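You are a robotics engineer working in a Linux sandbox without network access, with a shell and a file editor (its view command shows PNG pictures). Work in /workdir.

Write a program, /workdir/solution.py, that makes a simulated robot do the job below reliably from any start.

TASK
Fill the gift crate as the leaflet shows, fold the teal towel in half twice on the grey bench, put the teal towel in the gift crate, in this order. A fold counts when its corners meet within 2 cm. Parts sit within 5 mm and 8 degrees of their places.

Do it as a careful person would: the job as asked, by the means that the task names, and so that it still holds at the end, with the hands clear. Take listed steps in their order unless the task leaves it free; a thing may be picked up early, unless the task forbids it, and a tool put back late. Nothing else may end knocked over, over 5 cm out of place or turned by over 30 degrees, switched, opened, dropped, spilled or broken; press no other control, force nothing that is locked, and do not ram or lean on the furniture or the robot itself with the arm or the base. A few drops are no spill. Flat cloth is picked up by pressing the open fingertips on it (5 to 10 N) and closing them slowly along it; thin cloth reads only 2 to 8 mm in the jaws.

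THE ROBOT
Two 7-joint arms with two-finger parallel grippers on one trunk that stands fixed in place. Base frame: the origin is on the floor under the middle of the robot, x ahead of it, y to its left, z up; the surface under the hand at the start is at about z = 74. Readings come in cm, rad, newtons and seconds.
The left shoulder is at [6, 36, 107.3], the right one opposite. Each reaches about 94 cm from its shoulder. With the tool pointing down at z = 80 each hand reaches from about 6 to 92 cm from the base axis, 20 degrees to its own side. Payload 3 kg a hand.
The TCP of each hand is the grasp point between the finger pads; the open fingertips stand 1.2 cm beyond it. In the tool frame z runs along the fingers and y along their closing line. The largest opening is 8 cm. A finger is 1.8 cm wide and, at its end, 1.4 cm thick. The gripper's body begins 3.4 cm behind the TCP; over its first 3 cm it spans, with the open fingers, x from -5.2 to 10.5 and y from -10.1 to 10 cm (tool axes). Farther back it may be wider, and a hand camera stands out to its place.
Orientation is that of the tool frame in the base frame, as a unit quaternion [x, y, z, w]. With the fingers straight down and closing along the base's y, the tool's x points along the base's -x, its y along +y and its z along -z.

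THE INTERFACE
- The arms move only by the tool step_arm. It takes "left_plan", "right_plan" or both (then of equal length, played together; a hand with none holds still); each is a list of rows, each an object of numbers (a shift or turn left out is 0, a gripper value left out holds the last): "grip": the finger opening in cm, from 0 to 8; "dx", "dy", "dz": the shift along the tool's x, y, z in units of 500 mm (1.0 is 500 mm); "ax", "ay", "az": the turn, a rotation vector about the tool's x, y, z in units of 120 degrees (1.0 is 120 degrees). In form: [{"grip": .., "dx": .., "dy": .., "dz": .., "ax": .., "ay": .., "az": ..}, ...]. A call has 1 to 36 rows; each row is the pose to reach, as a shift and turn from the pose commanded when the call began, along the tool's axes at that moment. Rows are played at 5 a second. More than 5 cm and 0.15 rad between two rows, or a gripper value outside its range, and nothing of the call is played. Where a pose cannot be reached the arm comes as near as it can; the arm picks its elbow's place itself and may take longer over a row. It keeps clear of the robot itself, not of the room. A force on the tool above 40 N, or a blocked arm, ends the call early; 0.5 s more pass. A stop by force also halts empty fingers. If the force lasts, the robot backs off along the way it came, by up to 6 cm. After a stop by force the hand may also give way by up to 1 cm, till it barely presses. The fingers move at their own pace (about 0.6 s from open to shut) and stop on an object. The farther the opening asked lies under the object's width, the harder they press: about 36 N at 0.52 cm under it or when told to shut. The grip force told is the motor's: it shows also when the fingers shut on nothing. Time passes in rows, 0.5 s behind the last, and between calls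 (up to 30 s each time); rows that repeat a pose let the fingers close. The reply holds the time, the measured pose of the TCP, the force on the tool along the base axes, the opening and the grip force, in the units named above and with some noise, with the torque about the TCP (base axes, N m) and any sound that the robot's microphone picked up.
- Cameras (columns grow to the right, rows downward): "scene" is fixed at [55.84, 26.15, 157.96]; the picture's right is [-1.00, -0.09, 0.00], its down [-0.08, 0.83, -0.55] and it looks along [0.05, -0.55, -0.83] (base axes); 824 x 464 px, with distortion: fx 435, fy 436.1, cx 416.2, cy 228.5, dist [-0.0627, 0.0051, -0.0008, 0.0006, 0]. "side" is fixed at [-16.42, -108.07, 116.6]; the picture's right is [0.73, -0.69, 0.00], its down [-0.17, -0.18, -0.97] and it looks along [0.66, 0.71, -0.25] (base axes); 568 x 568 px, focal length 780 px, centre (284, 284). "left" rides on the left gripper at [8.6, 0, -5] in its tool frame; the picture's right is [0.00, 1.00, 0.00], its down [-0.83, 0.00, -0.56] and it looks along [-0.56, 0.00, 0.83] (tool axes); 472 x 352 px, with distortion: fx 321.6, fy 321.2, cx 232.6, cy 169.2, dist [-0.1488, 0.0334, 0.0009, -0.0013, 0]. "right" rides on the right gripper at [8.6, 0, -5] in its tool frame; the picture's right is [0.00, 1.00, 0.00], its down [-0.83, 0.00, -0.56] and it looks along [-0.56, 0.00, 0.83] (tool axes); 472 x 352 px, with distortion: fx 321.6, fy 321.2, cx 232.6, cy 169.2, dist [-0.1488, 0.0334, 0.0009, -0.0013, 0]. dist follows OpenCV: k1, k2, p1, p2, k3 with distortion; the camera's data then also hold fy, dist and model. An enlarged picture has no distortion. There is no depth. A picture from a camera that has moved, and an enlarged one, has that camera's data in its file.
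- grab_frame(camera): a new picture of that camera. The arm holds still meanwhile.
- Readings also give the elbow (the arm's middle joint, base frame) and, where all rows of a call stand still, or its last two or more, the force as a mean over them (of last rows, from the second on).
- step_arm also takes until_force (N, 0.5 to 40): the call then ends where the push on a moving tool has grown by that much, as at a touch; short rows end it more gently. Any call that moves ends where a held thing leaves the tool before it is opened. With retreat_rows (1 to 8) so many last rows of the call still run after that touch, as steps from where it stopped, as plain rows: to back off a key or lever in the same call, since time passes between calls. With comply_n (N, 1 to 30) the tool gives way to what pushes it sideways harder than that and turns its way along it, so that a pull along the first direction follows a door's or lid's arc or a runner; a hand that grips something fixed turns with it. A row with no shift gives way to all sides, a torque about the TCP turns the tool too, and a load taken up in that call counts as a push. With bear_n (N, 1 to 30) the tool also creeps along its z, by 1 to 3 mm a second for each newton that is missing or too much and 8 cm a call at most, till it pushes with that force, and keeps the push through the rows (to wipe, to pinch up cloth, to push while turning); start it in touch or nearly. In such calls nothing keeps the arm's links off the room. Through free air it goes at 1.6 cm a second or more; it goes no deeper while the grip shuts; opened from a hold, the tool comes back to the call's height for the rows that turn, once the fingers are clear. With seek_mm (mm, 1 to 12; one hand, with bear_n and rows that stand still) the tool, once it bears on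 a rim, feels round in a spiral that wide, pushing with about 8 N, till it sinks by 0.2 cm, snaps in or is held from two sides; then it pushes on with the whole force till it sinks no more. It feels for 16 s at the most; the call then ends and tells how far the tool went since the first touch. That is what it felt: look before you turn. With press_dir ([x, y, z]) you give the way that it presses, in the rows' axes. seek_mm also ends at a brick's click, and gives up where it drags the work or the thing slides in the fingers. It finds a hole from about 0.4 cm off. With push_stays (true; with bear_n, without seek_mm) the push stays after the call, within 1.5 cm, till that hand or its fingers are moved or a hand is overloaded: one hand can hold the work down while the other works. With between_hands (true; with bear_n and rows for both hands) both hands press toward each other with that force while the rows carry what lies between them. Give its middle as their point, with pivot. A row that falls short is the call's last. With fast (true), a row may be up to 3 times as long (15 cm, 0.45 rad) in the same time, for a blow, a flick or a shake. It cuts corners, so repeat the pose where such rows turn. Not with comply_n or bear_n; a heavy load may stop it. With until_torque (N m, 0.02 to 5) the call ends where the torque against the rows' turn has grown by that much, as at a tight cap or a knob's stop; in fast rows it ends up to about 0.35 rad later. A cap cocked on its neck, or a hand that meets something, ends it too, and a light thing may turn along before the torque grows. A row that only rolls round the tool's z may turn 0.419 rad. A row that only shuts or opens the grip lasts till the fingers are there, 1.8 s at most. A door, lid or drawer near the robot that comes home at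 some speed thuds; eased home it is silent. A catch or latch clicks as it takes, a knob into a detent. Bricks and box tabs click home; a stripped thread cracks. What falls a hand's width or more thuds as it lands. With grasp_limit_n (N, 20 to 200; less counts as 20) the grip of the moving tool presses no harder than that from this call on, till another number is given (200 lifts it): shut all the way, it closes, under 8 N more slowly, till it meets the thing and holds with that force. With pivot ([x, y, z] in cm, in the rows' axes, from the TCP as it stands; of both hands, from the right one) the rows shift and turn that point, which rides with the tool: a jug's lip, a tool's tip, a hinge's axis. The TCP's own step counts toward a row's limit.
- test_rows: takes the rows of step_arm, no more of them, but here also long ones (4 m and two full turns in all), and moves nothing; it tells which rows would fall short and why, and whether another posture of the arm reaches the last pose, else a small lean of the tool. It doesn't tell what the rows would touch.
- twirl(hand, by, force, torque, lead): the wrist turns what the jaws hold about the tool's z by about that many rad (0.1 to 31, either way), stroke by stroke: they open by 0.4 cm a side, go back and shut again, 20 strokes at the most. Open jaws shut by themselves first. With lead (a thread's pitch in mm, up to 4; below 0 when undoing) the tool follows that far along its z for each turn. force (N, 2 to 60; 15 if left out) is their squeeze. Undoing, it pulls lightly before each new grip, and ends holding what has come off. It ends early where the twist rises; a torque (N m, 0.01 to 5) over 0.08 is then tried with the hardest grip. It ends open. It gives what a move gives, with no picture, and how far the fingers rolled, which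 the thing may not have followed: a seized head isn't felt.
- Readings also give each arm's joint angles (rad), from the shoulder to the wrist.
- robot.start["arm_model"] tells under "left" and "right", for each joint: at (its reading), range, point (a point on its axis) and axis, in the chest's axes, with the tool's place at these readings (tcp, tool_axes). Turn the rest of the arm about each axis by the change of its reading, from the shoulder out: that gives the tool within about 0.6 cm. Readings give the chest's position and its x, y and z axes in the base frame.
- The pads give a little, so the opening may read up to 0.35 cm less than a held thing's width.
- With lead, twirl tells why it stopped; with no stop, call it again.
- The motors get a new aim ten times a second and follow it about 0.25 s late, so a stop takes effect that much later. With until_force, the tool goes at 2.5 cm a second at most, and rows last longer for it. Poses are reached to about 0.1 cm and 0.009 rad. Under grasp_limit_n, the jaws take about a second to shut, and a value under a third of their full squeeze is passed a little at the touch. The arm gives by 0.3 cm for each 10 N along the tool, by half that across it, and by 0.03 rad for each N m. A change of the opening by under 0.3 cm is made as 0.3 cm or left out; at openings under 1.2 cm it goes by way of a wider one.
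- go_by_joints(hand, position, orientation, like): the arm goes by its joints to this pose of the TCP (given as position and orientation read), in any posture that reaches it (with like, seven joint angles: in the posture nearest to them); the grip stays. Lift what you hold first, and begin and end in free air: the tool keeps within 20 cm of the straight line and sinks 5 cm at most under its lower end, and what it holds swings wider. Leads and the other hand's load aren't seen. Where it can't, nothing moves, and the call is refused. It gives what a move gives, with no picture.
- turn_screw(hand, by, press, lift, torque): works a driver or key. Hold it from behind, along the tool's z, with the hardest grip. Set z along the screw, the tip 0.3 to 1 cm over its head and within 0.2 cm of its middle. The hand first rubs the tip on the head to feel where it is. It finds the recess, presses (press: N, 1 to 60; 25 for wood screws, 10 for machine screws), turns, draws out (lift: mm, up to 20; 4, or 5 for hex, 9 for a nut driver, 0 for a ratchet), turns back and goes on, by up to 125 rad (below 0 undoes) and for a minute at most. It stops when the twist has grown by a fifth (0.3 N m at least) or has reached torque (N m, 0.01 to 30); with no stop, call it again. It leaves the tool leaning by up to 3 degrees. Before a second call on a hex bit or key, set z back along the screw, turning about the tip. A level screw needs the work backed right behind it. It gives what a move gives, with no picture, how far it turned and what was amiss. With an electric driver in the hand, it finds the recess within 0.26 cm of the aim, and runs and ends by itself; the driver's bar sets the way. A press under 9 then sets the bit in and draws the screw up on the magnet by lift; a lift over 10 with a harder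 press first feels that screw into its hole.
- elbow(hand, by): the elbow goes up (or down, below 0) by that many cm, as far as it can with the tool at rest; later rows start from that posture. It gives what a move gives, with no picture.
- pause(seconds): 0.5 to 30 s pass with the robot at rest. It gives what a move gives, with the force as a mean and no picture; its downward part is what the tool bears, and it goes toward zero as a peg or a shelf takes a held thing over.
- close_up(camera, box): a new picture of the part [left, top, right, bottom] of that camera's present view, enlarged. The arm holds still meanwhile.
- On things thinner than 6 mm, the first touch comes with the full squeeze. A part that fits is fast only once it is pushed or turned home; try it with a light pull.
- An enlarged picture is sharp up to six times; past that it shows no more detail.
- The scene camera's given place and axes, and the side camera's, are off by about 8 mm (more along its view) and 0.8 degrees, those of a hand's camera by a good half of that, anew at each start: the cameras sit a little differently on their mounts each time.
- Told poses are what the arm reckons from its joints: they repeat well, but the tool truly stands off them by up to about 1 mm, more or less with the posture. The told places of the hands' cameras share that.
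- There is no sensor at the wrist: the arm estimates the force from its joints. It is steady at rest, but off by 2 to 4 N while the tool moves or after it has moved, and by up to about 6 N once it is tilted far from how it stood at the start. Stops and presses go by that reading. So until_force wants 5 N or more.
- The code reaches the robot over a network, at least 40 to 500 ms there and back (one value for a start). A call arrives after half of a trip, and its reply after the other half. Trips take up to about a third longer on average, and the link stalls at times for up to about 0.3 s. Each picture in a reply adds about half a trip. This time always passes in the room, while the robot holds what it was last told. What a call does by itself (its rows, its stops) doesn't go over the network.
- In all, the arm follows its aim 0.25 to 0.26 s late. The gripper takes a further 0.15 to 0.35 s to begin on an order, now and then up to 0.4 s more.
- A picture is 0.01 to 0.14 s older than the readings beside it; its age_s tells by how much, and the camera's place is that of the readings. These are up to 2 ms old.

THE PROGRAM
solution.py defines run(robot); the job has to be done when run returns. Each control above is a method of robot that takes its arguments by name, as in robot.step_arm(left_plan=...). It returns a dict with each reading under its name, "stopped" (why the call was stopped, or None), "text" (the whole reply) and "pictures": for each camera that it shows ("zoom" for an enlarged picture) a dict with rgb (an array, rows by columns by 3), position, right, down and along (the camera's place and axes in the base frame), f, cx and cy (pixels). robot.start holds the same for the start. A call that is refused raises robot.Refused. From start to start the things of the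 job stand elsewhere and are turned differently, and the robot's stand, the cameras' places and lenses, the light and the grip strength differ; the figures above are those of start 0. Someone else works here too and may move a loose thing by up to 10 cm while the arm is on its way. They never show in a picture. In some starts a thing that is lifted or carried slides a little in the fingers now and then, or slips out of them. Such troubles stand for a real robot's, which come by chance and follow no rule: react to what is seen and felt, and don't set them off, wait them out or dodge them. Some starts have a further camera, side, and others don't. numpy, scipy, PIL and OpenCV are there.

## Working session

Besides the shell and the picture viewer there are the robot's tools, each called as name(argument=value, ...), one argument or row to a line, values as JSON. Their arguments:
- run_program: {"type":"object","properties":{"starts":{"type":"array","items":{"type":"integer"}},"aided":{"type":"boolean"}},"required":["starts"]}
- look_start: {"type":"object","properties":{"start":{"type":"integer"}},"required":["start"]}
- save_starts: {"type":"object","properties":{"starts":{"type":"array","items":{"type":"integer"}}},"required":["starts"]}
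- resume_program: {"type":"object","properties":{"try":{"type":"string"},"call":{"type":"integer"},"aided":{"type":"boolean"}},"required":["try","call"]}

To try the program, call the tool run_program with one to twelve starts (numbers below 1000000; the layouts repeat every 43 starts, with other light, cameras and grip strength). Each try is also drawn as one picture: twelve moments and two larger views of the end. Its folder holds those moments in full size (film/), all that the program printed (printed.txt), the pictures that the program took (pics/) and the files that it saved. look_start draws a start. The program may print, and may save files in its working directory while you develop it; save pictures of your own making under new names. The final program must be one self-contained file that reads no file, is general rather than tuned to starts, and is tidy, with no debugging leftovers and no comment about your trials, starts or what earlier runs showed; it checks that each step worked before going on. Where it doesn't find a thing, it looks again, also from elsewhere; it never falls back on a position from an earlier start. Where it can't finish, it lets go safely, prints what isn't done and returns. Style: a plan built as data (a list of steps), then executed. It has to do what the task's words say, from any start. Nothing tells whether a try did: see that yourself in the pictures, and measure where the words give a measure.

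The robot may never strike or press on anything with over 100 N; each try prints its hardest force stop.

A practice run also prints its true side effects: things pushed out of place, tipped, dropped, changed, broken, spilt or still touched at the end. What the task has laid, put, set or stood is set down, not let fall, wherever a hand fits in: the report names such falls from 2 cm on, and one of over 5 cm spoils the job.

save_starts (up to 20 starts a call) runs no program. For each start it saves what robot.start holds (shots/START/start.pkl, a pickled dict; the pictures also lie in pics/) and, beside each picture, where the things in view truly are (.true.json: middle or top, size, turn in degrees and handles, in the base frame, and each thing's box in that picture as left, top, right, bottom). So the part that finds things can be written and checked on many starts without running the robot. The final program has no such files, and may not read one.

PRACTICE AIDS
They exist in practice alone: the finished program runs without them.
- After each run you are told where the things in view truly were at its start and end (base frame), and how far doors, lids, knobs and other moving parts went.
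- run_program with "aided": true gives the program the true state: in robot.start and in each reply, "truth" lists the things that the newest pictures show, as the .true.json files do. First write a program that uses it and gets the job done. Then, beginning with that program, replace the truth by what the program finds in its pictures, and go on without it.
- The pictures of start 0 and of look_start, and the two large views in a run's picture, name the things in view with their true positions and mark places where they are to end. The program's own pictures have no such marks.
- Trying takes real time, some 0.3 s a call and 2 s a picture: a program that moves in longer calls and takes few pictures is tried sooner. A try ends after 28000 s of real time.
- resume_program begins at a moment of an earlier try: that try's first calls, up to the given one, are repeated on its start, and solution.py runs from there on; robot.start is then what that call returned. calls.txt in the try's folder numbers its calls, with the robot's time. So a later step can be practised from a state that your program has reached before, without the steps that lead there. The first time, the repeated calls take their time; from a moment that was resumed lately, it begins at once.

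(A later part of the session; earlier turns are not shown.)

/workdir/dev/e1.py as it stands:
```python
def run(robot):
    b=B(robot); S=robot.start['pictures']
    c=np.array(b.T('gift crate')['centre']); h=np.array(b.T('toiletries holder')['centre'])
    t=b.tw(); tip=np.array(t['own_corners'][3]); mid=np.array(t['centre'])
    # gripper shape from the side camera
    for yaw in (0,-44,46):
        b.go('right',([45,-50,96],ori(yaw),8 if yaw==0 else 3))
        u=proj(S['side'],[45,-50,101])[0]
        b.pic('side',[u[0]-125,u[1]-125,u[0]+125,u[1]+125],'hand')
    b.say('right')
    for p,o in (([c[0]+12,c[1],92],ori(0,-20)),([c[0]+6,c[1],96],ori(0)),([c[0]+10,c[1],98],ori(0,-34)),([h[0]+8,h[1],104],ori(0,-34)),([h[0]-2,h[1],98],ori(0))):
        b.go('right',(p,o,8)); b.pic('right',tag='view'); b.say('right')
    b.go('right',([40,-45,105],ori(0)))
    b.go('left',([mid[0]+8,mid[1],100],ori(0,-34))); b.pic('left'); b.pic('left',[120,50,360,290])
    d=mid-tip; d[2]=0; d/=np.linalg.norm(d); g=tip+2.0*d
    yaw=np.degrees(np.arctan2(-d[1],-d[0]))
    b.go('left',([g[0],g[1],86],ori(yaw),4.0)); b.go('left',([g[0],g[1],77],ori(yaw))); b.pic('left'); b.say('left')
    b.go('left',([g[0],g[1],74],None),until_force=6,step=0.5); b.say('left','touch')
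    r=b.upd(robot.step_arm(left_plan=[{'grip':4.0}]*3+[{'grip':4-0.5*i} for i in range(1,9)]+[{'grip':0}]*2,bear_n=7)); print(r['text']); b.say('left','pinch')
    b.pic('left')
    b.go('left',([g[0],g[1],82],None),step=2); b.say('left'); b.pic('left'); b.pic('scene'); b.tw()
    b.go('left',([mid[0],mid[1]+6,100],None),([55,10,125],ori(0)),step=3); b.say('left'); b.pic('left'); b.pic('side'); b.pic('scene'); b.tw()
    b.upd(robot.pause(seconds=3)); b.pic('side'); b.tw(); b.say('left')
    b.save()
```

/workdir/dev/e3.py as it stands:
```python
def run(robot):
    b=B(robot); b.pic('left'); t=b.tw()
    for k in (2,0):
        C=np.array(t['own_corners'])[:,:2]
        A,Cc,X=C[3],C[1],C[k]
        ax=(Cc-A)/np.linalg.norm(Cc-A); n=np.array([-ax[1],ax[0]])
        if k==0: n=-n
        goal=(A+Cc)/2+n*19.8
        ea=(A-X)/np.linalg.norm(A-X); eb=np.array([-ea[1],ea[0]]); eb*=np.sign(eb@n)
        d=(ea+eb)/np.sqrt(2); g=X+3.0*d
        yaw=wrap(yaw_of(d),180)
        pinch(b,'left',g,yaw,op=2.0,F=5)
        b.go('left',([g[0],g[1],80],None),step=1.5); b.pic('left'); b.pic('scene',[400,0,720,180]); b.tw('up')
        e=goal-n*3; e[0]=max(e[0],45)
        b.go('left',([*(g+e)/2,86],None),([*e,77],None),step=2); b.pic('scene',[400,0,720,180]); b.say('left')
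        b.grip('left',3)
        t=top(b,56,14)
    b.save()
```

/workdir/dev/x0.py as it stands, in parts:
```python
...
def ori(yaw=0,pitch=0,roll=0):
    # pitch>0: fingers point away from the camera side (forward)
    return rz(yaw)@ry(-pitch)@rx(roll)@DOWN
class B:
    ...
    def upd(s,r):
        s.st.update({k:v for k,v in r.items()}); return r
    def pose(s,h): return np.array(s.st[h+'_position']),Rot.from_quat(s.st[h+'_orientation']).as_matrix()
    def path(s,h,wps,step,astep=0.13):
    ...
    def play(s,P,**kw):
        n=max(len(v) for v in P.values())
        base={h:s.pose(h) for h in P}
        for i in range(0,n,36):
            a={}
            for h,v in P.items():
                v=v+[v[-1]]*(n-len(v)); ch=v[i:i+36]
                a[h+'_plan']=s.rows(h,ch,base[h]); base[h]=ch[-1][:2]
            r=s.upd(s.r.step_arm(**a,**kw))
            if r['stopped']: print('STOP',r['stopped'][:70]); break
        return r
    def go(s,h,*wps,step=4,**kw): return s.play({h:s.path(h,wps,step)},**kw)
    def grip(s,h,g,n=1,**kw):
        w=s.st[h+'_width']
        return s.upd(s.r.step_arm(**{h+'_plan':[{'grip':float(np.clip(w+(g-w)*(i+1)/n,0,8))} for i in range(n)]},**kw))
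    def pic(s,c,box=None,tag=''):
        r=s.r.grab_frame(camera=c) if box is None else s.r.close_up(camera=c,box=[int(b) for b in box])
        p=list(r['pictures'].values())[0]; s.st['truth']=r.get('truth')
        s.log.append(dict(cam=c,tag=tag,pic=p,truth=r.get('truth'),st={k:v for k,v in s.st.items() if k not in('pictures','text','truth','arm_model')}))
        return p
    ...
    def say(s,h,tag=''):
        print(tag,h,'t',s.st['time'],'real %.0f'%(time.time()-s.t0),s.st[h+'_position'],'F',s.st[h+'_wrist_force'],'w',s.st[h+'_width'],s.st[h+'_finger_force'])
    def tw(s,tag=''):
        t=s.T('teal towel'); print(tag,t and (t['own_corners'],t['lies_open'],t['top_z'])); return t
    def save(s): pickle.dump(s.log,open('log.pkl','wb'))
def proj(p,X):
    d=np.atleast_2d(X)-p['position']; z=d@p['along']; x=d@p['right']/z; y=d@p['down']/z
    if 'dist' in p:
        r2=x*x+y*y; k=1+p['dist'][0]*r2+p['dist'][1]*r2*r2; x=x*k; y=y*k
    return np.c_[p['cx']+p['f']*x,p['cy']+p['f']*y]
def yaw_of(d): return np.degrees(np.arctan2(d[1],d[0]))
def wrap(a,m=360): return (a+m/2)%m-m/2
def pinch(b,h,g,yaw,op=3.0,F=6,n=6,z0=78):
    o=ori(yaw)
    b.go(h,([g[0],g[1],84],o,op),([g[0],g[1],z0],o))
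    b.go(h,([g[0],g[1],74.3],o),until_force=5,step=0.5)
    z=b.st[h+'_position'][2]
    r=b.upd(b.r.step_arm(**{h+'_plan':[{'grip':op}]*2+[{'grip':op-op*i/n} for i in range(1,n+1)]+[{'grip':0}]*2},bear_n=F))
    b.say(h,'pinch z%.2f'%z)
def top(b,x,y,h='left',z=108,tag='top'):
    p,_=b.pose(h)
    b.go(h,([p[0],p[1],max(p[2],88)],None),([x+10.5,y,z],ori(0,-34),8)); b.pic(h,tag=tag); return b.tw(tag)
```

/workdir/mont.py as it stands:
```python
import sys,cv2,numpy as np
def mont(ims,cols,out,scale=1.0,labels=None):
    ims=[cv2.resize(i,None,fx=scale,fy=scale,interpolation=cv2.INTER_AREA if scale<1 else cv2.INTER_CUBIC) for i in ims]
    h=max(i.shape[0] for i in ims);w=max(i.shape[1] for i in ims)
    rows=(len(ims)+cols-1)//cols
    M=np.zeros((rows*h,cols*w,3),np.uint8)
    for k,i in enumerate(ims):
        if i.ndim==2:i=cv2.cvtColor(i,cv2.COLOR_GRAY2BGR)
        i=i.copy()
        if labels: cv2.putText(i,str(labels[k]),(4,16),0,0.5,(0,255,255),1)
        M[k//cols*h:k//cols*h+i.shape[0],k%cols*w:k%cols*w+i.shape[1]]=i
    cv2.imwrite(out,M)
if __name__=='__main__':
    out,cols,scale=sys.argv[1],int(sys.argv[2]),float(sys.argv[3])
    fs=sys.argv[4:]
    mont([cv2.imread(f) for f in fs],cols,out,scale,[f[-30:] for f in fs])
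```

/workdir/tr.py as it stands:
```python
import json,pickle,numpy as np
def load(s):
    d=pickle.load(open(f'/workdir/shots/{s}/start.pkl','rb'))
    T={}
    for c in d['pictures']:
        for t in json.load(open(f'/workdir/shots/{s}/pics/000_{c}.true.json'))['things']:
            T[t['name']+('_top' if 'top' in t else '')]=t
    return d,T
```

View /workdir/v/a.png

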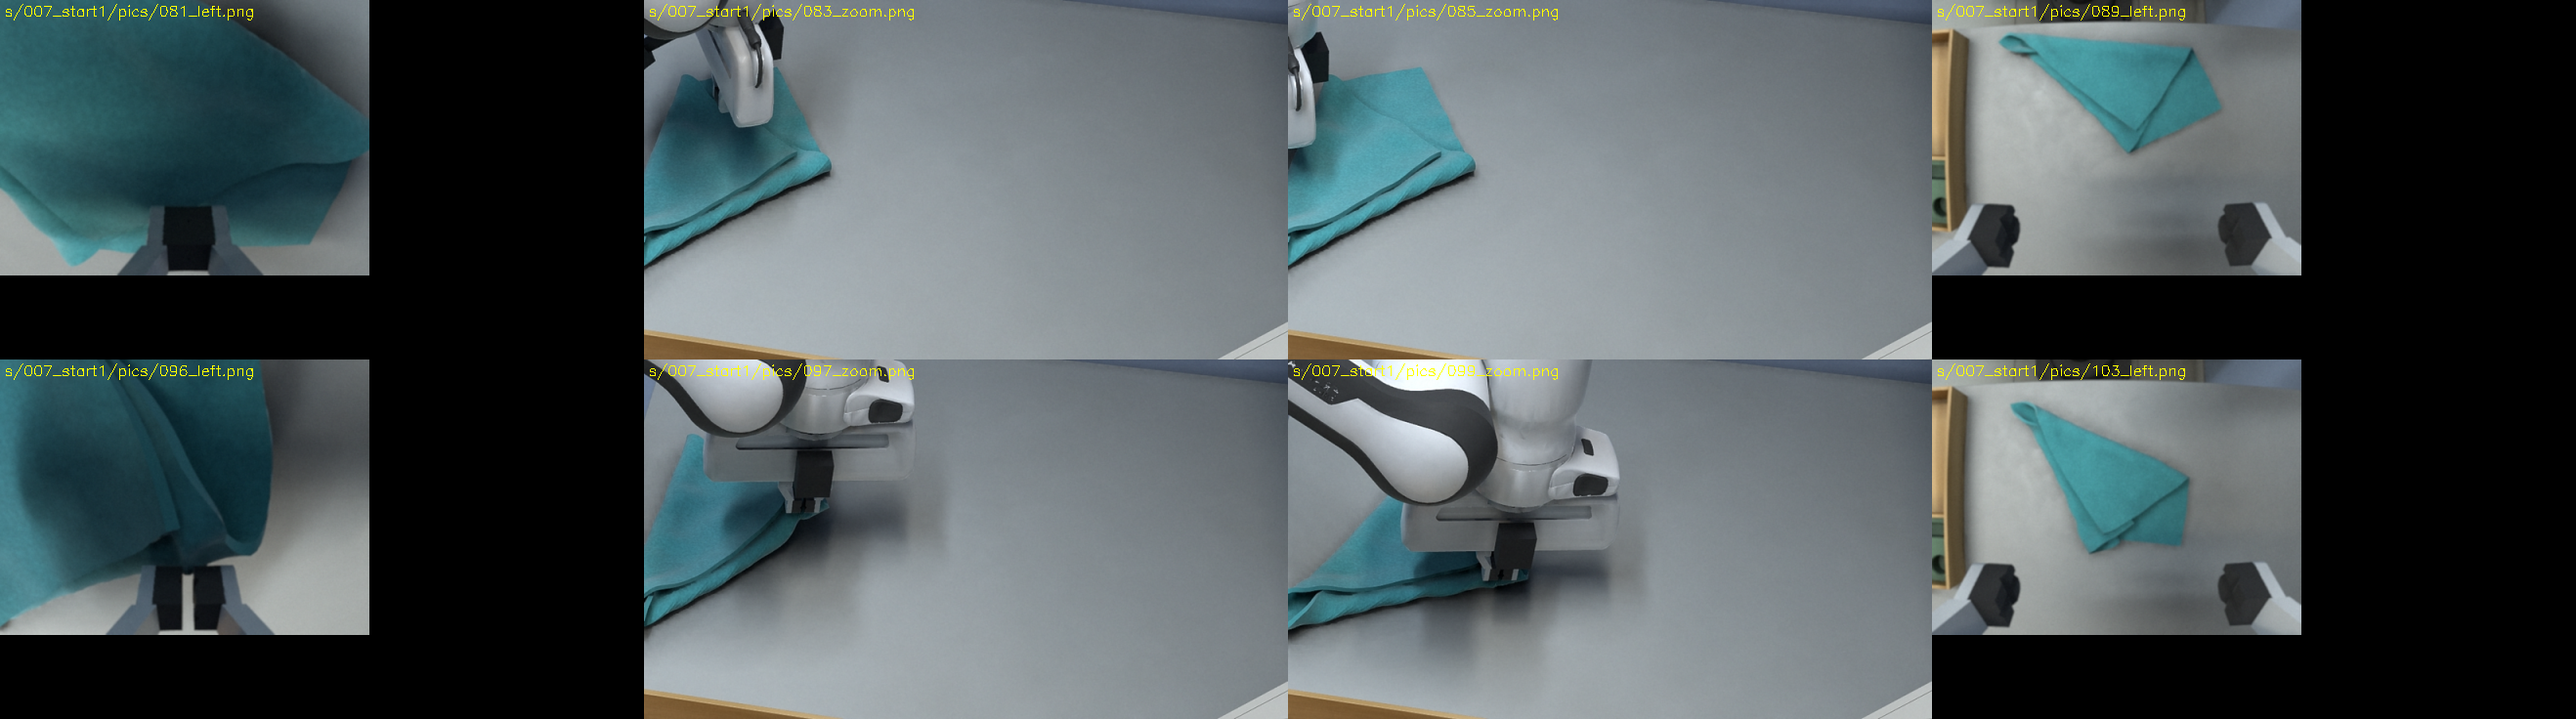

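```bash
cd /workdir
python3 - <<'E'
from tr import *
import cv2
from mont import mont
ims=[];L=[]
for s in range(43):
    d,T=load(s); t=T['teal towel']; C=np.array(t['own_corners'])
    e=C[3,:2]-np.array(t['centre'][:2]); a=np.arctan2(e[1],e[0]); R=np.array([[np.cos(a),np.sin(a)],[-np.sin(a),np.cos(a)]])
    if s%3==0: print(s,round(np.degrees(a)-(T['gift crate']['yaw']+90)),[np.round(np.r_[R@(c[:2]-t['centre'][:2]),c[2]],1).tolist() for c in C])
    for cam in ('left','scene'):
        p=d['pictures'][cam]
        g=np.mgrid[-16:16:.125,-16:16:.125].reshape(2,-1).T
        X=np.c_[g@R+t['centre'][:2],np.full(len(g),75)]
        def pr(X):
            D=X-p['position'];z=D@p['along'];x=D@p['right']/z;y=D@p['down']/z;r2=x*x+y*y;k=1+p['dist'][0]*r2+p['dist'][1]*r2*r2
            return np.c_[p['cx']+p['f']*x*k,p['cy']+p['f']*y*k]
        u=pr(X).astype(np.float32).reshape(256,256,2); uc=pr(C)
        if cam=='left' and not((uc[:,1]>10).all() and (uc[:,1]<260).all()): continue
        im=cv2.remap(p['rgb'][...,::-1].copy(),u[...,0],u[...,1],1)
        for k,q in enumerate(uc):
            i=np.unravel_index(np.argmin(((u-q)**2).sum(2)),(256,256)); cv2.circle(im,(int(i[1]),int(i[0])),2,(0,0,255),-1); cv2.putText(im,str(k),(int(i[1])+3,int(i[0])),0,.4,(0,0,255))
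        if cam=='left': ims.append(im);L.append(s)
        break
mont(ims[:14],7,'v/a.png',1,L)
E
```

```text
0 -46 [[-2.6, -6.5, 77.0], [-3.8, 1.9, 74.2], [-8.1, -3.5, 74.3], [14.0, 0.0, 74.3]]
3 -34 [[-4.1, -6.8, 75.2], [-3.6, 1.6, 74.2], [-8.2, 0.1, 74.3], [14.4, -0.0, 74.3]]
6 -50 [[0.6, -11.4, 74.5], [-3.6, 1.6, 74.2], [-5.7, -4.0, 74.3], [12.8, -0.0, 74.3]]
9 -33 [[-3.4, -6.2, 75.8], [-3.1, 1.7, 74.2], [-8.2, -1.1, 74.3], [14.6, -0.0, 74.4]]
12 -47 [[-2.3, -6.4, 75.8], [-3.1, 1.0, 74.2], [-7.2, -4.1, 74.3], [14.1, -0.0, 74.4]]
15 -32 [[-2.9, -6.9, 75.6], [-3.3, 1.5, 74.2], [-8.4, -0.6, 74.7], [14.7, 0.0, 74.5]]
18 -34 [[-2.7, -6.7, 75.8], [-3.1, 1.6, 74.3], [-8.9, 1.5, 76.8], [14.3, 0.0, 74.5]]
21 -47 [[5.5, -9.7, 74.4], [-3.7, 0.6, 74.2], [-7.7, -1.9, 74.9], [13.6, -0.0, 74.3]]
24 -42 [[-3.1, -8.1, 75.1], [-4.0, 1.5, 74.3], [-7.4, -2.8, 74.3], [13.1, 0.0, 74.3]]
27 -46 [[-3.5, -7.3, 75.3], [-4.3, 2.1, 74.2], [-9.4, -1.6, 74.3], [14.2, -0.0, 74.3]]
30 -36 [[-2.0, -7.5, 75.9], [-3.6, 1.3, 74.2], [-7.2, -2.1, 74.7], [14.5, 0.0, 74.5]]
33 -37 [[-2.5, -6.7, 75.8], [-3.5, 1.4, 74.2], [-7.7, -3.0, 74.3], [14.0, -0.0, 74.3]]
36 -43 [[1.3, -10.6, 75.2], [-4.5, 1.8, 74.3], [-6.3, -3.2, 74.3], [13.7, 0.0, 74.3]]
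39 -24 [[-2.7, -6.4, 75.9], [-3.9, 1.1, 74.2], [-6.5, -4.2, 74.3], [14.6, 0.0, 74.4]]
42 -39 [[-3.0, -6.7, 76.5], [-4.1, 2.2, 74.3], [-6.6, -3.3, 74.3], [13.7, -0.0, 74.3]]
```

View /workdir/v/a.png

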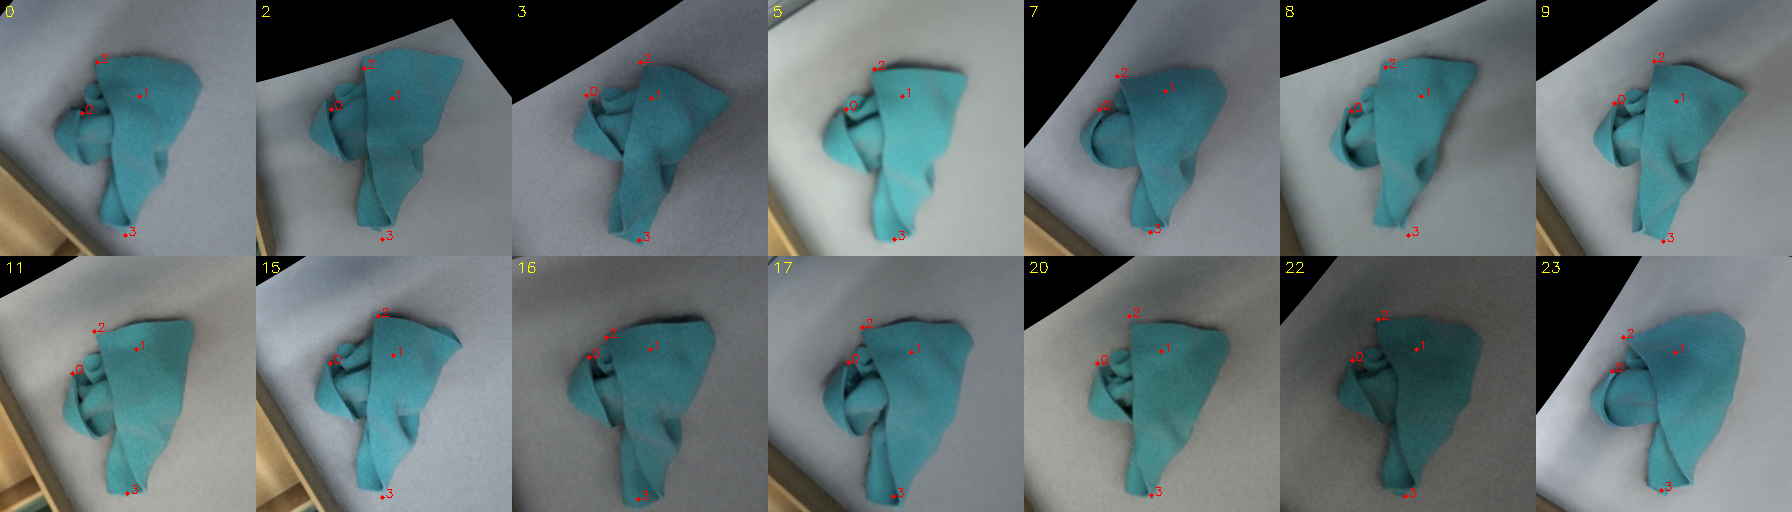

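```bash
cd /workdir
cat >> dev/x0.py <<'E'
def both(b,L,R,step=3,**kw):
    # L,R: equal-length waypoint lists; synchronised
    P={'left':[],'right':[]}; cur={h:b.pose(h) for h in P}
    for wl,wr in zip(L,R):
        n=1
        for h,w in (('left',wl),('right',wr)):
            p,Q=cur[h]; T=Q if w[1] is None else w[1]
            n=max(n,int(np.ceil(np.linalg.norm(np.array(w[0])-p)/step)),int(np.ceil(Rot.from_matrix(Q.T@T).magnitude()/0.13)))
        for h,w in (('left',wl),('right',wr)):
            p,Q=cur[h]; T=Q if w[1] is None else w[1]; q=np.array(w[0],float); rv=Rot.from_matrix(Q.T@T).as_rotvec()
            for i in range(1,n+1): P[h].append((p+(q-p)*i/n,Q@Rot.from_rotvec(rv*i/n).as_matrix(),w[2] if len(w)>2 else None))
            cur[h]=(q,T)
    return b.play(P,**kw)
def unit(v): return np.array(v)/np.linalg.norm(v)
E
cat > dev/e4.py <<'E'
def run(robot):
    b=B(robot); t=b.tw(); C=np.array(t['own_corners'])[:,:2]; m=np.array(t['centre'][:2])
    cr=b.T('gift crate')['centre']; x0=b.T('toiletries holder')['centre'][0]-20; y0=cr[1]+11.1
    d2=unit(m-C[2]); g2=C[2]+2.2*d2; d3=unit(m-C[3]); g3=C[3]+2.2*d3
    y2=wrap(yaw_of(d2),180); y3=wrap(yaw_of(d3),180); print(y2,y3)
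    pinch(b,'left',g2,y2,op=4,z0=80)
    b.go('left',([*g2,84],None),([g2[0]-1,g2[1]+3,86],None),step=2); b.pic('scene'); t=b.tw()
    b.go('right',([60,-15,100],ori(y3)))
    pinch(b,'right',g3,y3,op=4,z0=79)
    yc=y0+22
    both(b,[([g2[0]-1,g2[1]+3,95],None),([x0+28,yc+11,108],ori(-45))],[([*g3,95],None),([x0+28,yc-11,108],ori(45,10))])
    b.say('left');b.say('right'); b.pic('scene'); b.pic('side'); b.tw()
    for w in (11.5,12,12.5,13):
        both(b,[([x0+28,yc+w,108],None)]*3,[([x0+28,yc-w,108],None)]*3); b.say('left');b.say('right'); b.pic('side'); b.tw(w)
    w=12.5
    both(b,[([x0+x,yc+w,z],None) for x,z in ((33,104),(33,100),(18,85),(8,79),(4,76.5))],[([x0+x,yc-w,z],None) for x,z in ((33,104),(33,100),(18,85),(8,79),(4,76.5))],step=2)
    b.pic('scene');b.tw()
    b.upd(robot.step_arm(left_plan=[{'grip':3}]*3,right_plan=[{'grip':3}]*3))
    b.go('right',([x0+4,yc-w,90],None),([40,-35,100],ori(0)))
    top(b,x0+16,yc); b.pic('scene')
    b.save()
E
cat dev/x0.py dev/e4.py > solution.py
```

```text
(no output)
```

run_program(
  starts=[11],
  aided=true,
)

```text
start 11: the program ran to its end; ended at 42 s after 27 calls; force stops 0; side effects: none; picture: runs/008_start11/film.png
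truly, at the start (base frame, cm): gift crate middle [60.1, -19.5, 76.5], turned -90.0 degrees; small shampoo bottle middle [62.9, -42.7, 78.8], turned -90.0 degrees; small body wash bottle middle [68.6, -39.5, 78.8], turned -90.0 degrees; small lotion bottle middle [62.9, -36.3, 78.8], turned -90.0 degrees; hand cream jar middle [40.1, -37.6, 76.2], turned -62.0 degrees; guest soap carton middle [57.2, -39.5, 77.5], turned -90.0 degrees; lip balm middle [52.0, -41.2, 77.7], turned 98.0 degrees; scent roller middle [52.0, -35.3, 78.4], turned -90.0 degrees; nail brush carton middle [46.3, -47.9, 76.6], turned -13.0 degrees; gift card middle [73.9, -39.5, 78.9], turned -90.0 degrees; teal towel middle [59.9, 5.2, 76.1], its own corners [[54.9, -0.2, 75.9], [56.9, 8.3, 74.2], [52.3, 4.7, 74.3], [72.3, -1.6, 74.4]], 24% lying open; grey bench top [78.5, -33.5, 74.0], turned -90.0 degrees; gift crate top [53.6, -19.5, 74.6], turned -90.0 degrees; toiletries holder middle [59.1, -39.5, 75.7], turned -90.0 degrees
truly, at the end (base frame, cm): gift crate middle [60.1, -19.5, 76.5], turned -90.0 degrees; small shampoo bottle middle [62.9, -42.7, 78.8], turned -90.0 degrees; small body wash bottle middle [68.6, -39.5, 78.8], turned -90.0 degrees; small lotion bottle middle [62.9, -36.3, 78.8], turned -90.0 degrees; hand cream jar middle [40.1, -37.6, 76.2], turned -62.0 degrees; guest soap carton middle [57.2, -39.5, 77.5], turned -90.0 degrees; lip balm middle [52.0, -41.2, 77.7], turned 98.0 degrees; scent roller middle [52.0, -35.3, 78.4], turned -90.0 degrees; nail brush carton middle [46.3, -47.9, 76.6], turned -13.0 degrees; gift card middle [73.9, -39.5, 78.9], turned -90.0 degrees; teal towel middle [59.1, 23.1, 74.9], its own corners [[67.7, 23.7, 74.3], [62.8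, 33.2, 74.3], [39.9, 28.5, 74.3], [56.6, 31.8, 74.3]], 56% lying open; grey bench top [78.5, -33.5, 74.0], turned -90.0 degrees; gift crate top [53.6, -19.5, 74.6], turned -90.0 degrees; toiletries holder middle [59.1, -39.5, 75.7], turned -90.0 degrees
 ([[54.9, -0.2, 75.9], [56.9, 8.3, 74.2], [52.3, 4.7, 74.3], [72.3, -1.6, 74.4]], 0.24, 79.8)
3.7640348649057103 -28.73979529168804
STOP stopped in row 9 (left hand): the force on the tool changed by as much
pinch z76.55 left t 7.8 real 12 [54.56, 4.89, 76.28] F [0.8, 0.0, 6.6] w 0.84 25.4
 ([[53.5, -0.9, 74.3], [52.3, 8.8, 76.5], [49.7, 7.6, 83.8], [69.0, -0.2, 75.0]], 0.22, 87.3)
pinch z79.80 right t 18.4 real 38 [70.34, -0.5, 79.41] F [-0.4, -0.7, -1.1] w 4.0 0.1
 left t 22.1 real 53 [67.04, 24.66, 108.0] F [1.7, -1.8, 0.9] w 0.41 31.6
 right t 22.1 real 53 [67.11, 2.56, 108.07] F [-0.6, 0.6, -0.9] w 4.0 0.1
 ([[73.2, 21.6, 74.3], [75.9, 31.2, 82.3], [64.6, 27.6, 107.1], [66.6, 30.2, 88.8]], 0.17, 109.2)
 left t 23.4 real 58 [67.11, 25.1, 107.99] F [2.5, -2.6, 1.7] w 0.41 31.8
 right t 23.4 real 58 [67.15, 2.1, 107.92] F [1.1, 0.7, 0.1] w 4.0 0.0
11.5 ([[70.2, 22.9, 74.3], [66.5, 32.0, 81.3], [64.7, 28.1, 107.1], [65.1, 31.4, 89.0]], 0.13, 109.2)
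 left t 24.6 real 63 [67.1, 25.62, 108.09] F [1.6, -1.5, 0.8] w 0.41 32.2
 right t 24.6 real 63 [67.12, 1.69, 107.98] F [0.9, 0.1, -0.5] w 4.0 0.0
12 ([[70.1, 22.9, 74.3], [66.6, 31.7, 81.1], [64.7, 28.6, 107.2], [64.0, 30.6, 88.6]], 0.14, 109.3)
 left t 25.9 real 66 [67.1, 26.07, 107.93] F [1.6, -1.2, 0.2] w 0.41 31.3
 right t 25.9 real 66 [67.06, 1.06, 107.97] F [-0.9, 0.3, -1.3] w 4.0 0.1
12.5 ([[70.1, 22.9, 74.3], [66.2, 32.2, 81.0], [64.7, 29.0, 107.0], [64.0, 31.7, 88.7]], 0.13, 109.1)
 left t 27.1 real 70 [67.12, 26.59, 107.99] F [1.2, -1.0, -1.5] w 0.41 32.1
 right t 27.1 real 70 [67.1, 0.57, 108.01] F [-0.9, 0.6, -1.7] w 4.0 0.1
13 ([[70.1, 22.9, 74.3], [66.5, 33.2, 81.2], [64.7, 29.6, 107.1], [64.3, 32.4, 88.8]], 0.14, 109.2)
 ([[67.7, 23.7, 74.3], [62.8, 33.2, 74.3], [40.8, 29.0, 75.4], [56.5, 31.7, 74.3]], 0.53, 77.6)
top ([[67.7, 23.7, 74.3], [62.8, 33.2, 74.3], [39.9, 28.5, 74.3], [56.6, 31.8, 74.3]], 0.56, 77.2)
```

```bash
cd /workdir; cat > mp.py <<'E'
import sys,glob,cv2,os
from mont import mont
# mp.py [run prefix or -] cols height indices...
run=sorted(glob.glob('/workdir/runs/*'))[-1] if sys.argv[1]=='-' else glob.glob('/workdir/runs/'+sys.argv[1]+'*')[0]
cols,H=int(sys.argv[2]),int(sys.argv[3])
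fs=sorted(glob.glob(run+'/pics/*.png'),key=lambda f:(int(os.path.basename(f).split('_')[0]),f))
fs=[f for f in fs if not os.path.basename(f).startswith('000_')]
sel=[]
for a in sys.argv[4:] or [':']:
    sel+= eval('fs[%s]'%a) if ':' in a else [fs[int(a)]]
ims=[]
for f in sel:
    i=cv2.imread(f); s=min(H/i.shape[0],H*1.35/i.shape[1]); ims.append(cv2.resize(i,None,fx=s,fy=s,interpolation=cv2.INTER_AREA))
mont(ims,cols,'/workdir/v/a.png',1,[os.path.basename(f)[:-4] for f in sel]); print(run,len(fs))
E
python3 mp.py - 4 330 0:4 6:
```

```text
/workdir/runs/008_start11 10
```

View /workdir/v/a.png

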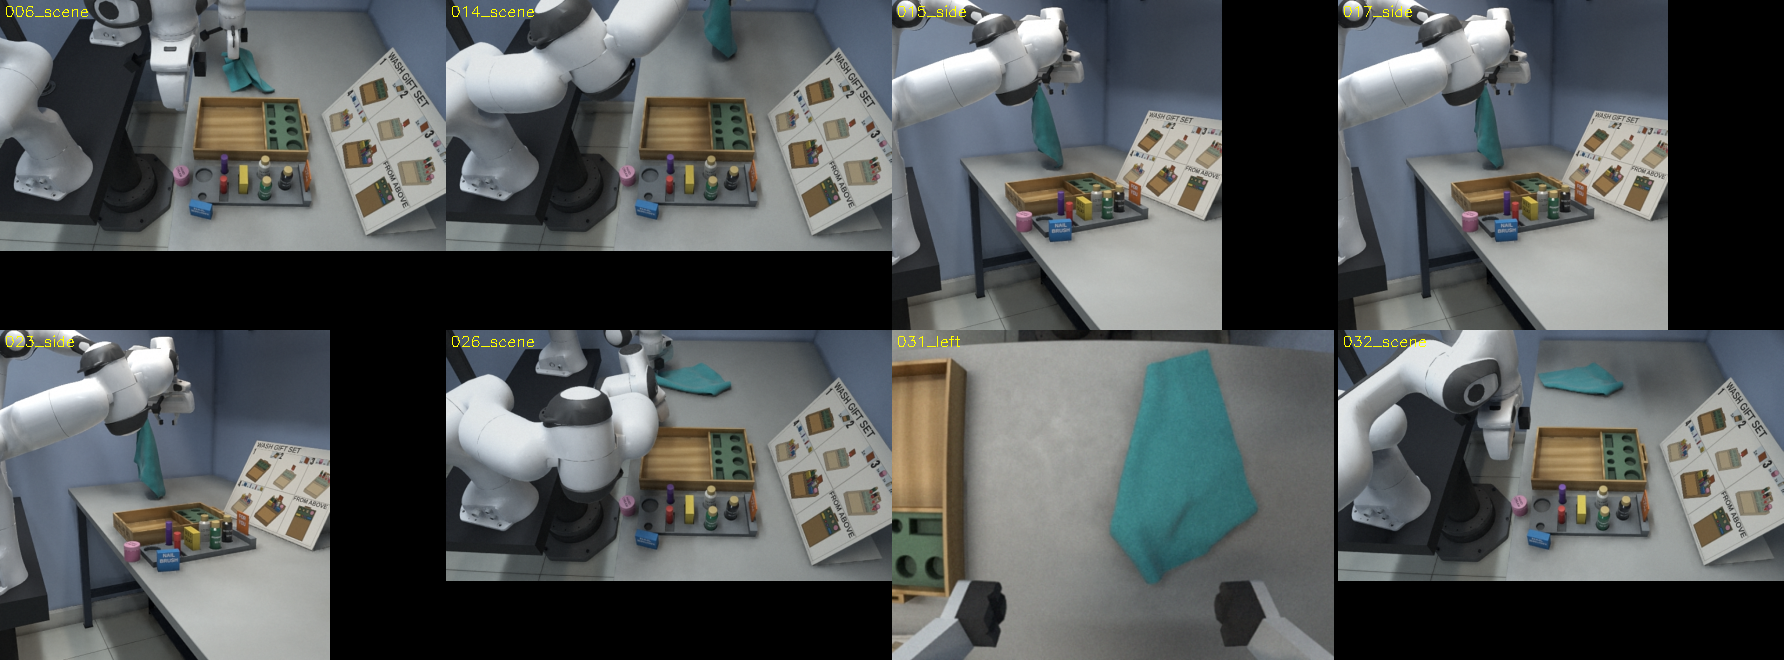

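```bash
cd /workdir; python3 - <<'E'
s=open('dev/x0.py').read()
s=s.replace("""            if r['stopped']: print('STOP',r['stopped'][:70]); break
""","""            extra=[l for l in r['text'].split('\\n') if not l.startswith(('time','left_','right_','chest','left joints','right joints','stopped'))]
            if extra: print('  !!',extra)
            if r['stopped']:
                if 'as much' not in r['stopped']: print('STOP',r['stopped'][:150])
                break
""")
s+='''
RES=0.15
def ortho(p,c,half=30,z=74.3):
    a=np.arange(-half,half,RES); X,Y=np.meshgrid(c[0]+a,c[1]+a,indexing='ij')
    u=proj(p,np.c_[X.ravel(),Y.ravel(),np.full(X.size,z)]).astype(np.float32).reshape(*X.shape,2)
    return cv2.remap(p['rgb'],u[...,0],u[...,1],cv2.INTER_LINEAR),np.array(c[:2])-half
def outline(b,c):
    im,o=ortho(b.log[-1]['pic'],c); f=cv2.GaussianBlur(im,(0,0),1).astype(float)+3
    m=((np.log(f[...,1]/f[...,0])>0.4)&(np.log(f[...,2]/f[...,0])>0.4)).astype(np.uint8)
    cs=max(cv2.findContours(m,cv2.RETR_EXTERNAL,cv2.CHAIN_APPROX_NONE)[0],key=cv2.contourArea)
    P=cv2.approxPolyDP(cs,0.7/RES,True)[:,0,::-1]*RES+o
    print('area',round(cv2.contourArea(cs)*RES**2),np.round(P,1).tolist())
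    return P
def hang_lay(b,h,g,yaw,start,end,L,yend=None,op=4,z0=78):
    pinch(b,h,g,yaw,op=op,z0=z0)
    start=np.array(start,float); end=np.array(end,float); d=unit(end-start)
    o=ori(wrap(yaw_of(d),180) if yend is None else yend)
    b.go(h,([*g,82],None),([*(g+start)/2,100],None),([*start,76+L+4],o),step=3); b.upd(b.r.pause(seconds=1)); b.say(h); b.pic('scene'); b.tw('hang')
    b.go(h,([*(start+d*2),75+L],None),([*(start*.4+end*.6),86],None),([*(end-d*4),78.5],None),([*end,76.5],None),step=2)
    b.grip(h,3)
'''
open('dev/x0.py','w').write(s)
E
cat > dev/e5.py <<'E'
def run(robot):
    b=B(robot); b.pic('left'); t=b.tw(); P=outline(b,[56,14])
    C=np.array(t['own_corners'])[1,:2]; i=np.argmin(np.linalg.norm(P-C,axis=1))
    nb=[P[(i+1)%len(P)],P[i-1]]; nb.sort(key=lambda q:-np.linalg.norm(q-P[i]))
    e=unit(nb[0]-P[i]); n=np.array([-e[1],e[0]]); n*=np.sign(n@(nb[1]-P[i]))
    s=min(13,np.linalg.norm(nb[0]-P[i])-3); g=P[i]+e*s+n*1.2; print(s,g)
    hang_lay(b,'left',g,wrap(yaw_of(n),180),[48,16],[80,16],31)
    top(b,62,16); outline(b,[62,16]); b.pic('scene')
    b.save()
E
cat dev/x0.py dev/e5.py > solution.py
```

```text
(no output)
```

resume_program(
  try="006_start1",
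  call=56,
  aided=true,
)

```text
start 1: the program ran to its end; ended at 134 s after 12 calls; force stops 0; side effects: none; picture: runs/009_start1/film.png
truly, at the start (base frame, cm): gift crate middle [62.8, -23.6, 76.5], turned -91.0 degrees; small shampoo bottle middle [67.9, -50.3, 78.8], turned -92.0 degrees; small body wash bottle middle [73.7, -47.4, 78.8], turned -92.0 degrees; small lotion bottle middle [68.1, -43.9, 78.8], turned -92.0 degrees; hand cream jar middle [51.4, -43.8, 76.6], turned -92.0 degrees; guest soap carton middle [62.3, -46.9, 77.5], turned -92.0 degrees; lip balm middle [46.3, -38.5, 77.3], turned -130.0 degrees; scent roller middle [57.3, -42.5, 78.4], turned -92.0 degrees; nail brush carton middle [57.0, -49.2, 77.0], turned -92.0 degrees; gift card middle [79.0, -47.6, 78.9], turned -92.0 degrees; teal towel middle [62.0, 3.0, 76.3], its own corners [[55.3, 0.0, 76.5], [60.5, 7.3, 74.3], [55.0, 5.0, 74.3], [72.1, -6.2, 74.3]], 24% lying open; grey bench top [83.5, -38.5, 74.0], turned -90.0 degrees; gift crate top [56.3, -23.5, 74.6], turned -91.0 degrees; toiletries holder middle [64.2, -47.0, 75.7], turned -92.0 degrees
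truly, at the end (base frame, cm): gift crate middle [62.8, -23.6, 76.5], turned -91.0 degrees; small shampoo bottle middle [67.9, -50.3, 78.8], turned -92.0 degrees; small body wash bottle middle [73.7, -47.4, 78.8], turned -92.0 degrees; small lotion bottle middle [68.1, -43.9, 78.8], turned -92.0 degrees; hand cream jar middle [51.4, -43.8, 76.6], turned -92.0 degrees; guest soap carton middle [62.3, -46.9, 77.5], turned -92.0 degrees; lip balm middle [46.3, -38.5, 77.3], turned -130.0 degrees; scent roller middle [57.3, -42.5, 78.4], turned -92.0 degrees; nail brush carton middle [57.0, -49.2, 77.0], turned -92.0 degrees; gift card middle [79.0, -47.6, 78.9], turned -92.0 degrees; teal towel middle [66.7, 15.9, 75.1], its own corners [[55.1, 18.8, 74.3], [74.5, 19.8, 74.3], [77.3, 19.9, 76.7], [51.7, 5.9, 76.7]], 46% lying open; grey bench top [83.5, -38.5, 74.0], turned -90.0 degrees; gift crate top [56.3, -23.5, 74.6], turned -91.0 degrees; toiletries holder middle [64.2, -47.0, 75.7], turned -92.0 degrees
 ([[62.8, 16.5, 75.8], [58.8, 32.1, 74.7], [57.1, 21.0, 74.8], [46.9, -5.9, 76.1]], 0.47, 77.6)
area 406 [[45.6, -6.4], [48.2, -1.2], [65.6, 16.2], [58.0, 32.4], [48.0, 27.6], [44.4, -4.2]]
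13 [62.41598359 20.18236003]
pinch z75.87 left t 117.1 real 18 [62.38, 20.11, 75.82] F [0.3, -3.2, 6.1] w 0.69 7.9
 left t 122.8 real 27 [48.14, 16.09, 110.85] F [-0.3, -1.9, -0.2] w 0.62 5.6
hang ([[50.6, 19.2, 81.2], [51.0, 19.2, 99.6], [44.7, 19.5, 109.1], [40.1, 11.9, 81.1]], 0.13, 110.4)
  !! ['left hand out of reach, approached as far as the arm can: row 7 (row 7: the arm is stretched; short by 3.4 cm and 0.087 rad)']
top ([[55.1, 18.8, 74.3], [74.5, 19.8, 74.3], [77.3, 19.9, 76.7], [51.7, 5.9, 76.7]], 0.46, 77.2)
area 218 [[62.4, 24.7], [62.6, 8.5], [81.0, 12.1], [80.9, 14.0], [82.4, 14.6], [82.4, 15.8], [79.1, 17.5], [77.3, 20.4], [75.4, 19.8], [68.3, 23.8]]
```

```bash
cd /workdir; python3 mp.py - 4 330 -3:
```

```text
/workdir/runs/009_start1 5
```

View /workdir/v/a.png

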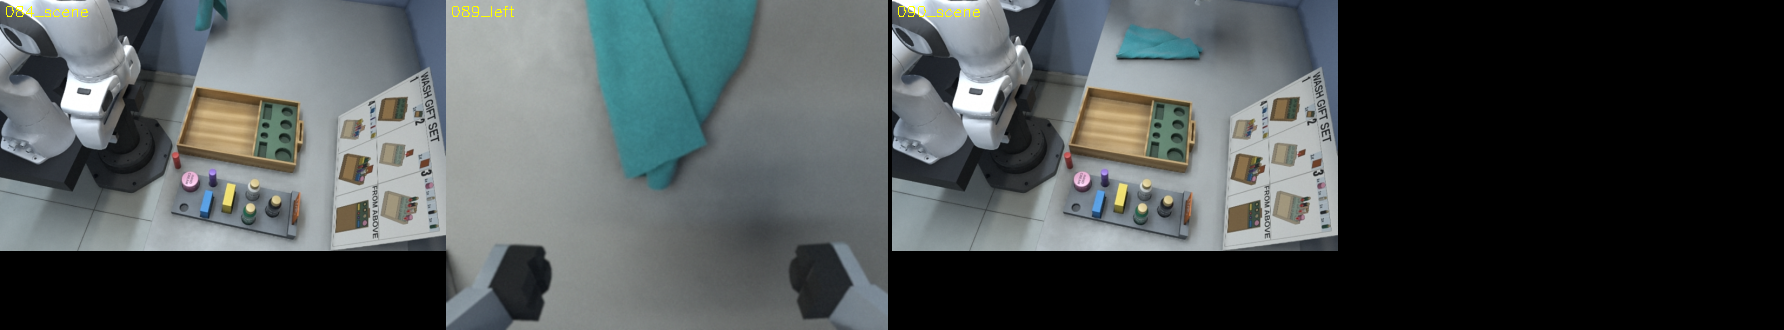

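```bash
cd /workdir
cat > dev/e6.py <<'E'
def run(robot):
    b=B(robot); t=b.tw(); C=np.array(t['own_corners'])[:,:2]; m=np.array(t['centre'][:2])
    cr=b.T('gift crate')['centre']; x0=b.T('toiletries holder')['centre'][0]-20; y0=cr[1]+11.1
    top(b,*m,z=100); P=outline(b,m)
    p2=P[np.argmax((P-m)@unit([-1,1.2]))]; print(p2)
    d2=unit(m-p2); g2=p2+2.2*d2; d3=unit(m-C[3]); g3=C[3]+2.2*d3
    y2=wrap(yaw_of(d2),180); y3=wrap(yaw_of(d3),180); print(y2,y3)
    pinch(b,'left',g2,y2,op=4,z0=80)
    b.go('left',([*g2,78],None),([*(g2-2*d2),80],None),step=2); b.pic('scene'); t=b.tw()
    g3=np.array(t['own_corners'])[3,:2]+2.2*d3
    b.go('right',([60,-15,100],ori(y3)))
    pinch(b,'right',g3,y3,op=4,z0=79)
    yc=y0+22
    both(b,[([*(g2-2*d2),92],None),([x0+22,yc+11,108],ori(-20))],[([*g3,92],None),([x0+22,yc-11,108],ori(20,10))])
    b.say('left');b.say('right'); b.pic('scene'); b.pic('side'); b.tw()
    for w in np.arange(12,19,0.75):
        both(b,[([x0+22,yc+w,108],None)]*2,[([x0+22,yc-w,108],None)]*2); b.pic('left'); b.say('left',w);b.say('right')
        if b.st['left_wrist_force'][1]<-8: break
    b.pic('side'); b.tw()
    b.save()
E
cat dev/x0.py dev/e6.py > solution.py
```

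```text
(no output)
```

run_program(
  starts=[11],
  aided=true,
)

```text
start 11: the program ran to its end; ended at 34 s after 21 calls; force stops 0; side effects: face towel is still touched; picture: runs/010_start11/film.png
truly, at the start (base frame, cm): gift crate middle [60.1, -19.5, 76.5], turned -90.0 degrees; small shampoo bottle middle [62.9, -42.7, 78.8], turned -90.0 degrees; small body wash bottle middle [68.6, -39.5, 78.8], turned -90.0 degrees; small lotion bottle middle [62.9, -36.3, 78.8], turned -90.0 degrees; hand cream jar middle [40.1, -37.6, 76.2], turned -62.0 degrees; guest soap carton middle [57.2, -39.5, 77.5], turned -90.0 degrees; lip balm middle [52.0, -41.2, 77.7], turned 98.0 degrees; scent roller middle [52.0, -35.3, 78.4], turned -90.0 degrees; nail brush carton middle [46.3, -47.9, 76.6], turned -13.0 degrees; gift card middle [73.9, -39.5, 78.9], turned -90.0 degrees; teal towel middle [59.9, 5.2, 76.1], its own corners [[54.9, -0.2, 75.9], [56.9, 8.3, 74.2], [52.3, 4.7, 74.3], [72.3, -1.6, 74.4]], 24% lying open; grey bench top [78.5, -33.5, 74.0], turned -90.0 degrees; gift crate top [53.6, -19.5, 74.6], turned -90.0 degrees; toiletries holder middle [59.1, -39.5, 75.7], turned -90.0 degrees
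truly, at the end (base frame, cm): gift crate middle [60.1, -19.5, 76.5], turned -90.0 degrees; small shampoo bottle middle [62.9, -42.7, 78.8], turned -90.0 degrees; small body wash bottle middle [68.6, -39.5, 78.8], turned -90.0 degrees; small lotion bottle middle [62.9, -36.3, 78.8], turned -90.0 degrees; hand cream jar middle [40.1, -37.6, 76.2], turned -62.0 degrees; guest soap carton middle [57.2, -39.5, 77.5], turned -90.0 degrees; lip balm middle [52.0, -41.2, 77.7], turned 98.0 degrees; scent roller middle [52.0, -35.3, 78.4], turned -90.0 degrees; nail brush carton middle [46.3, -47.9, 76.6], turned -13.0 degrees; gift card middle [73.9, -39.5, 78.9], turned -90.0 degrees; teal towel middle [60.6, 15.7, 100.9], its own corners [[58.7, 9.2, 84.5], [59.3, 32.9, 92.6], [61.4, 20.2, 100.5], [62.8, 1.7, 106.6]], 11% lying open; grey bench top [78.5, -33.5, 74.0], turned -90.0 degrees; gift crate top [53.6, -19.5, 74.6], turned -90.0 degrees
 ([[54.9, -0.2, 75.9], [56.9, 8.3, 74.2], [52.3, 4.7, 74.3], [72.3, -1.6, 74.4]], 0.24, 79.8)
  !! ['left hand out of reach, approached as far as the arm can: row 7 (row 7: the arm is stretched; short by 2.9 cm and 0.07 rad)']
top ([[54.9, -0.2, 75.9], [56.9, 8.3, 74.2], [52.3, 4.7, 74.3], [72.3, -1.6, 74.4]], 0.24, 79.8)
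area 181 [[56.4, 15.6], [53.2, 9.8], [53.8, 6.8], [54.6, 6.7], [54.8, 2.2], [56.8, -0.8], [55.6, -0.8], [58.6, -3.7], [63.8, 1.1], [69.6, -3.2], [71.6, -2.3], [72.0, -1.1], [66.2, 7.4], [61.6, 10.0], [57.6, 15.7]]
[56.45 15.55]
-71.56505117707802 -28.73979529168804
pinch z76.25 left t 11.3 real 13 [57.18, 13.47, 76.04] F [-0.4, -0.8, 5.6] w 0.55 20.1
 ([[54.8, 1.8, 75.7], [56.4, 10.5, 74.3], [52.0, 8.2, 74.3], [71.6, -1.1, 74.4]], 0.23, 80.9)
pinch z75.65 right t 27.5 real 45 [69.71, -0.01, 75.7] F [2.3, 0.2, 5.7] w 0.7 10.6
 left t 30.7 real 53 [61.11, 24.56, 107.97] F [1.3, -2.5, 0.3] w 0.49 32.4
 right t 30.7 real 53 [61.22, 2.66, 107.49] F [0.3, 0.9, 0.0] w 0.69 9.4
 ([[59.3, 7.7, 82.6], [59.8, 32.2, 93.3], [60.4, 21.2, 98.3], [62.9, 4.2, 106.1]], 0.14, 108.8)
12.0 left t 31.8 real 57 [61.05, 25.58, 108.0] F [0.0, -5.1, 1.0] w 0.5 32.1
 right t 31.8 real 57 [61.08, 1.72, 108.1] F [0.6, 1.8, -1.4] w 0.7 9.7
12.75 left t 32.8 real 60 [61.11, 26.25, 107.98] F [-0.8, -7.2, -1.1] w 0.5 32.0
 right t 32.8 real 60 [61.03, 1.0, 107.97] F [0.6, 4.0, -1.5] w 0.73 11.0
13.5 left t 33.8 real 63 [61.12, 26.89, 108.05] F [0.1, -10.7, 0.5] w 0.53 32.1
 right t 33.8 real 63 [61.08, 0.24, 108.02] F [1.6, 7.7, -1.2] w 0.74 11.9
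 ([[58.7, 9.1, 84.5], [59.2, 32.9, 92.6], [61.4, 20.2, 100.5], [62.8, 1.7, 106.6]], 0.11, 108.8)
```

```bash
cd /workdir; python3 mp.py - 5 280 0:4 4::2
```

```text
/workdir/runs/010_start11 8
```

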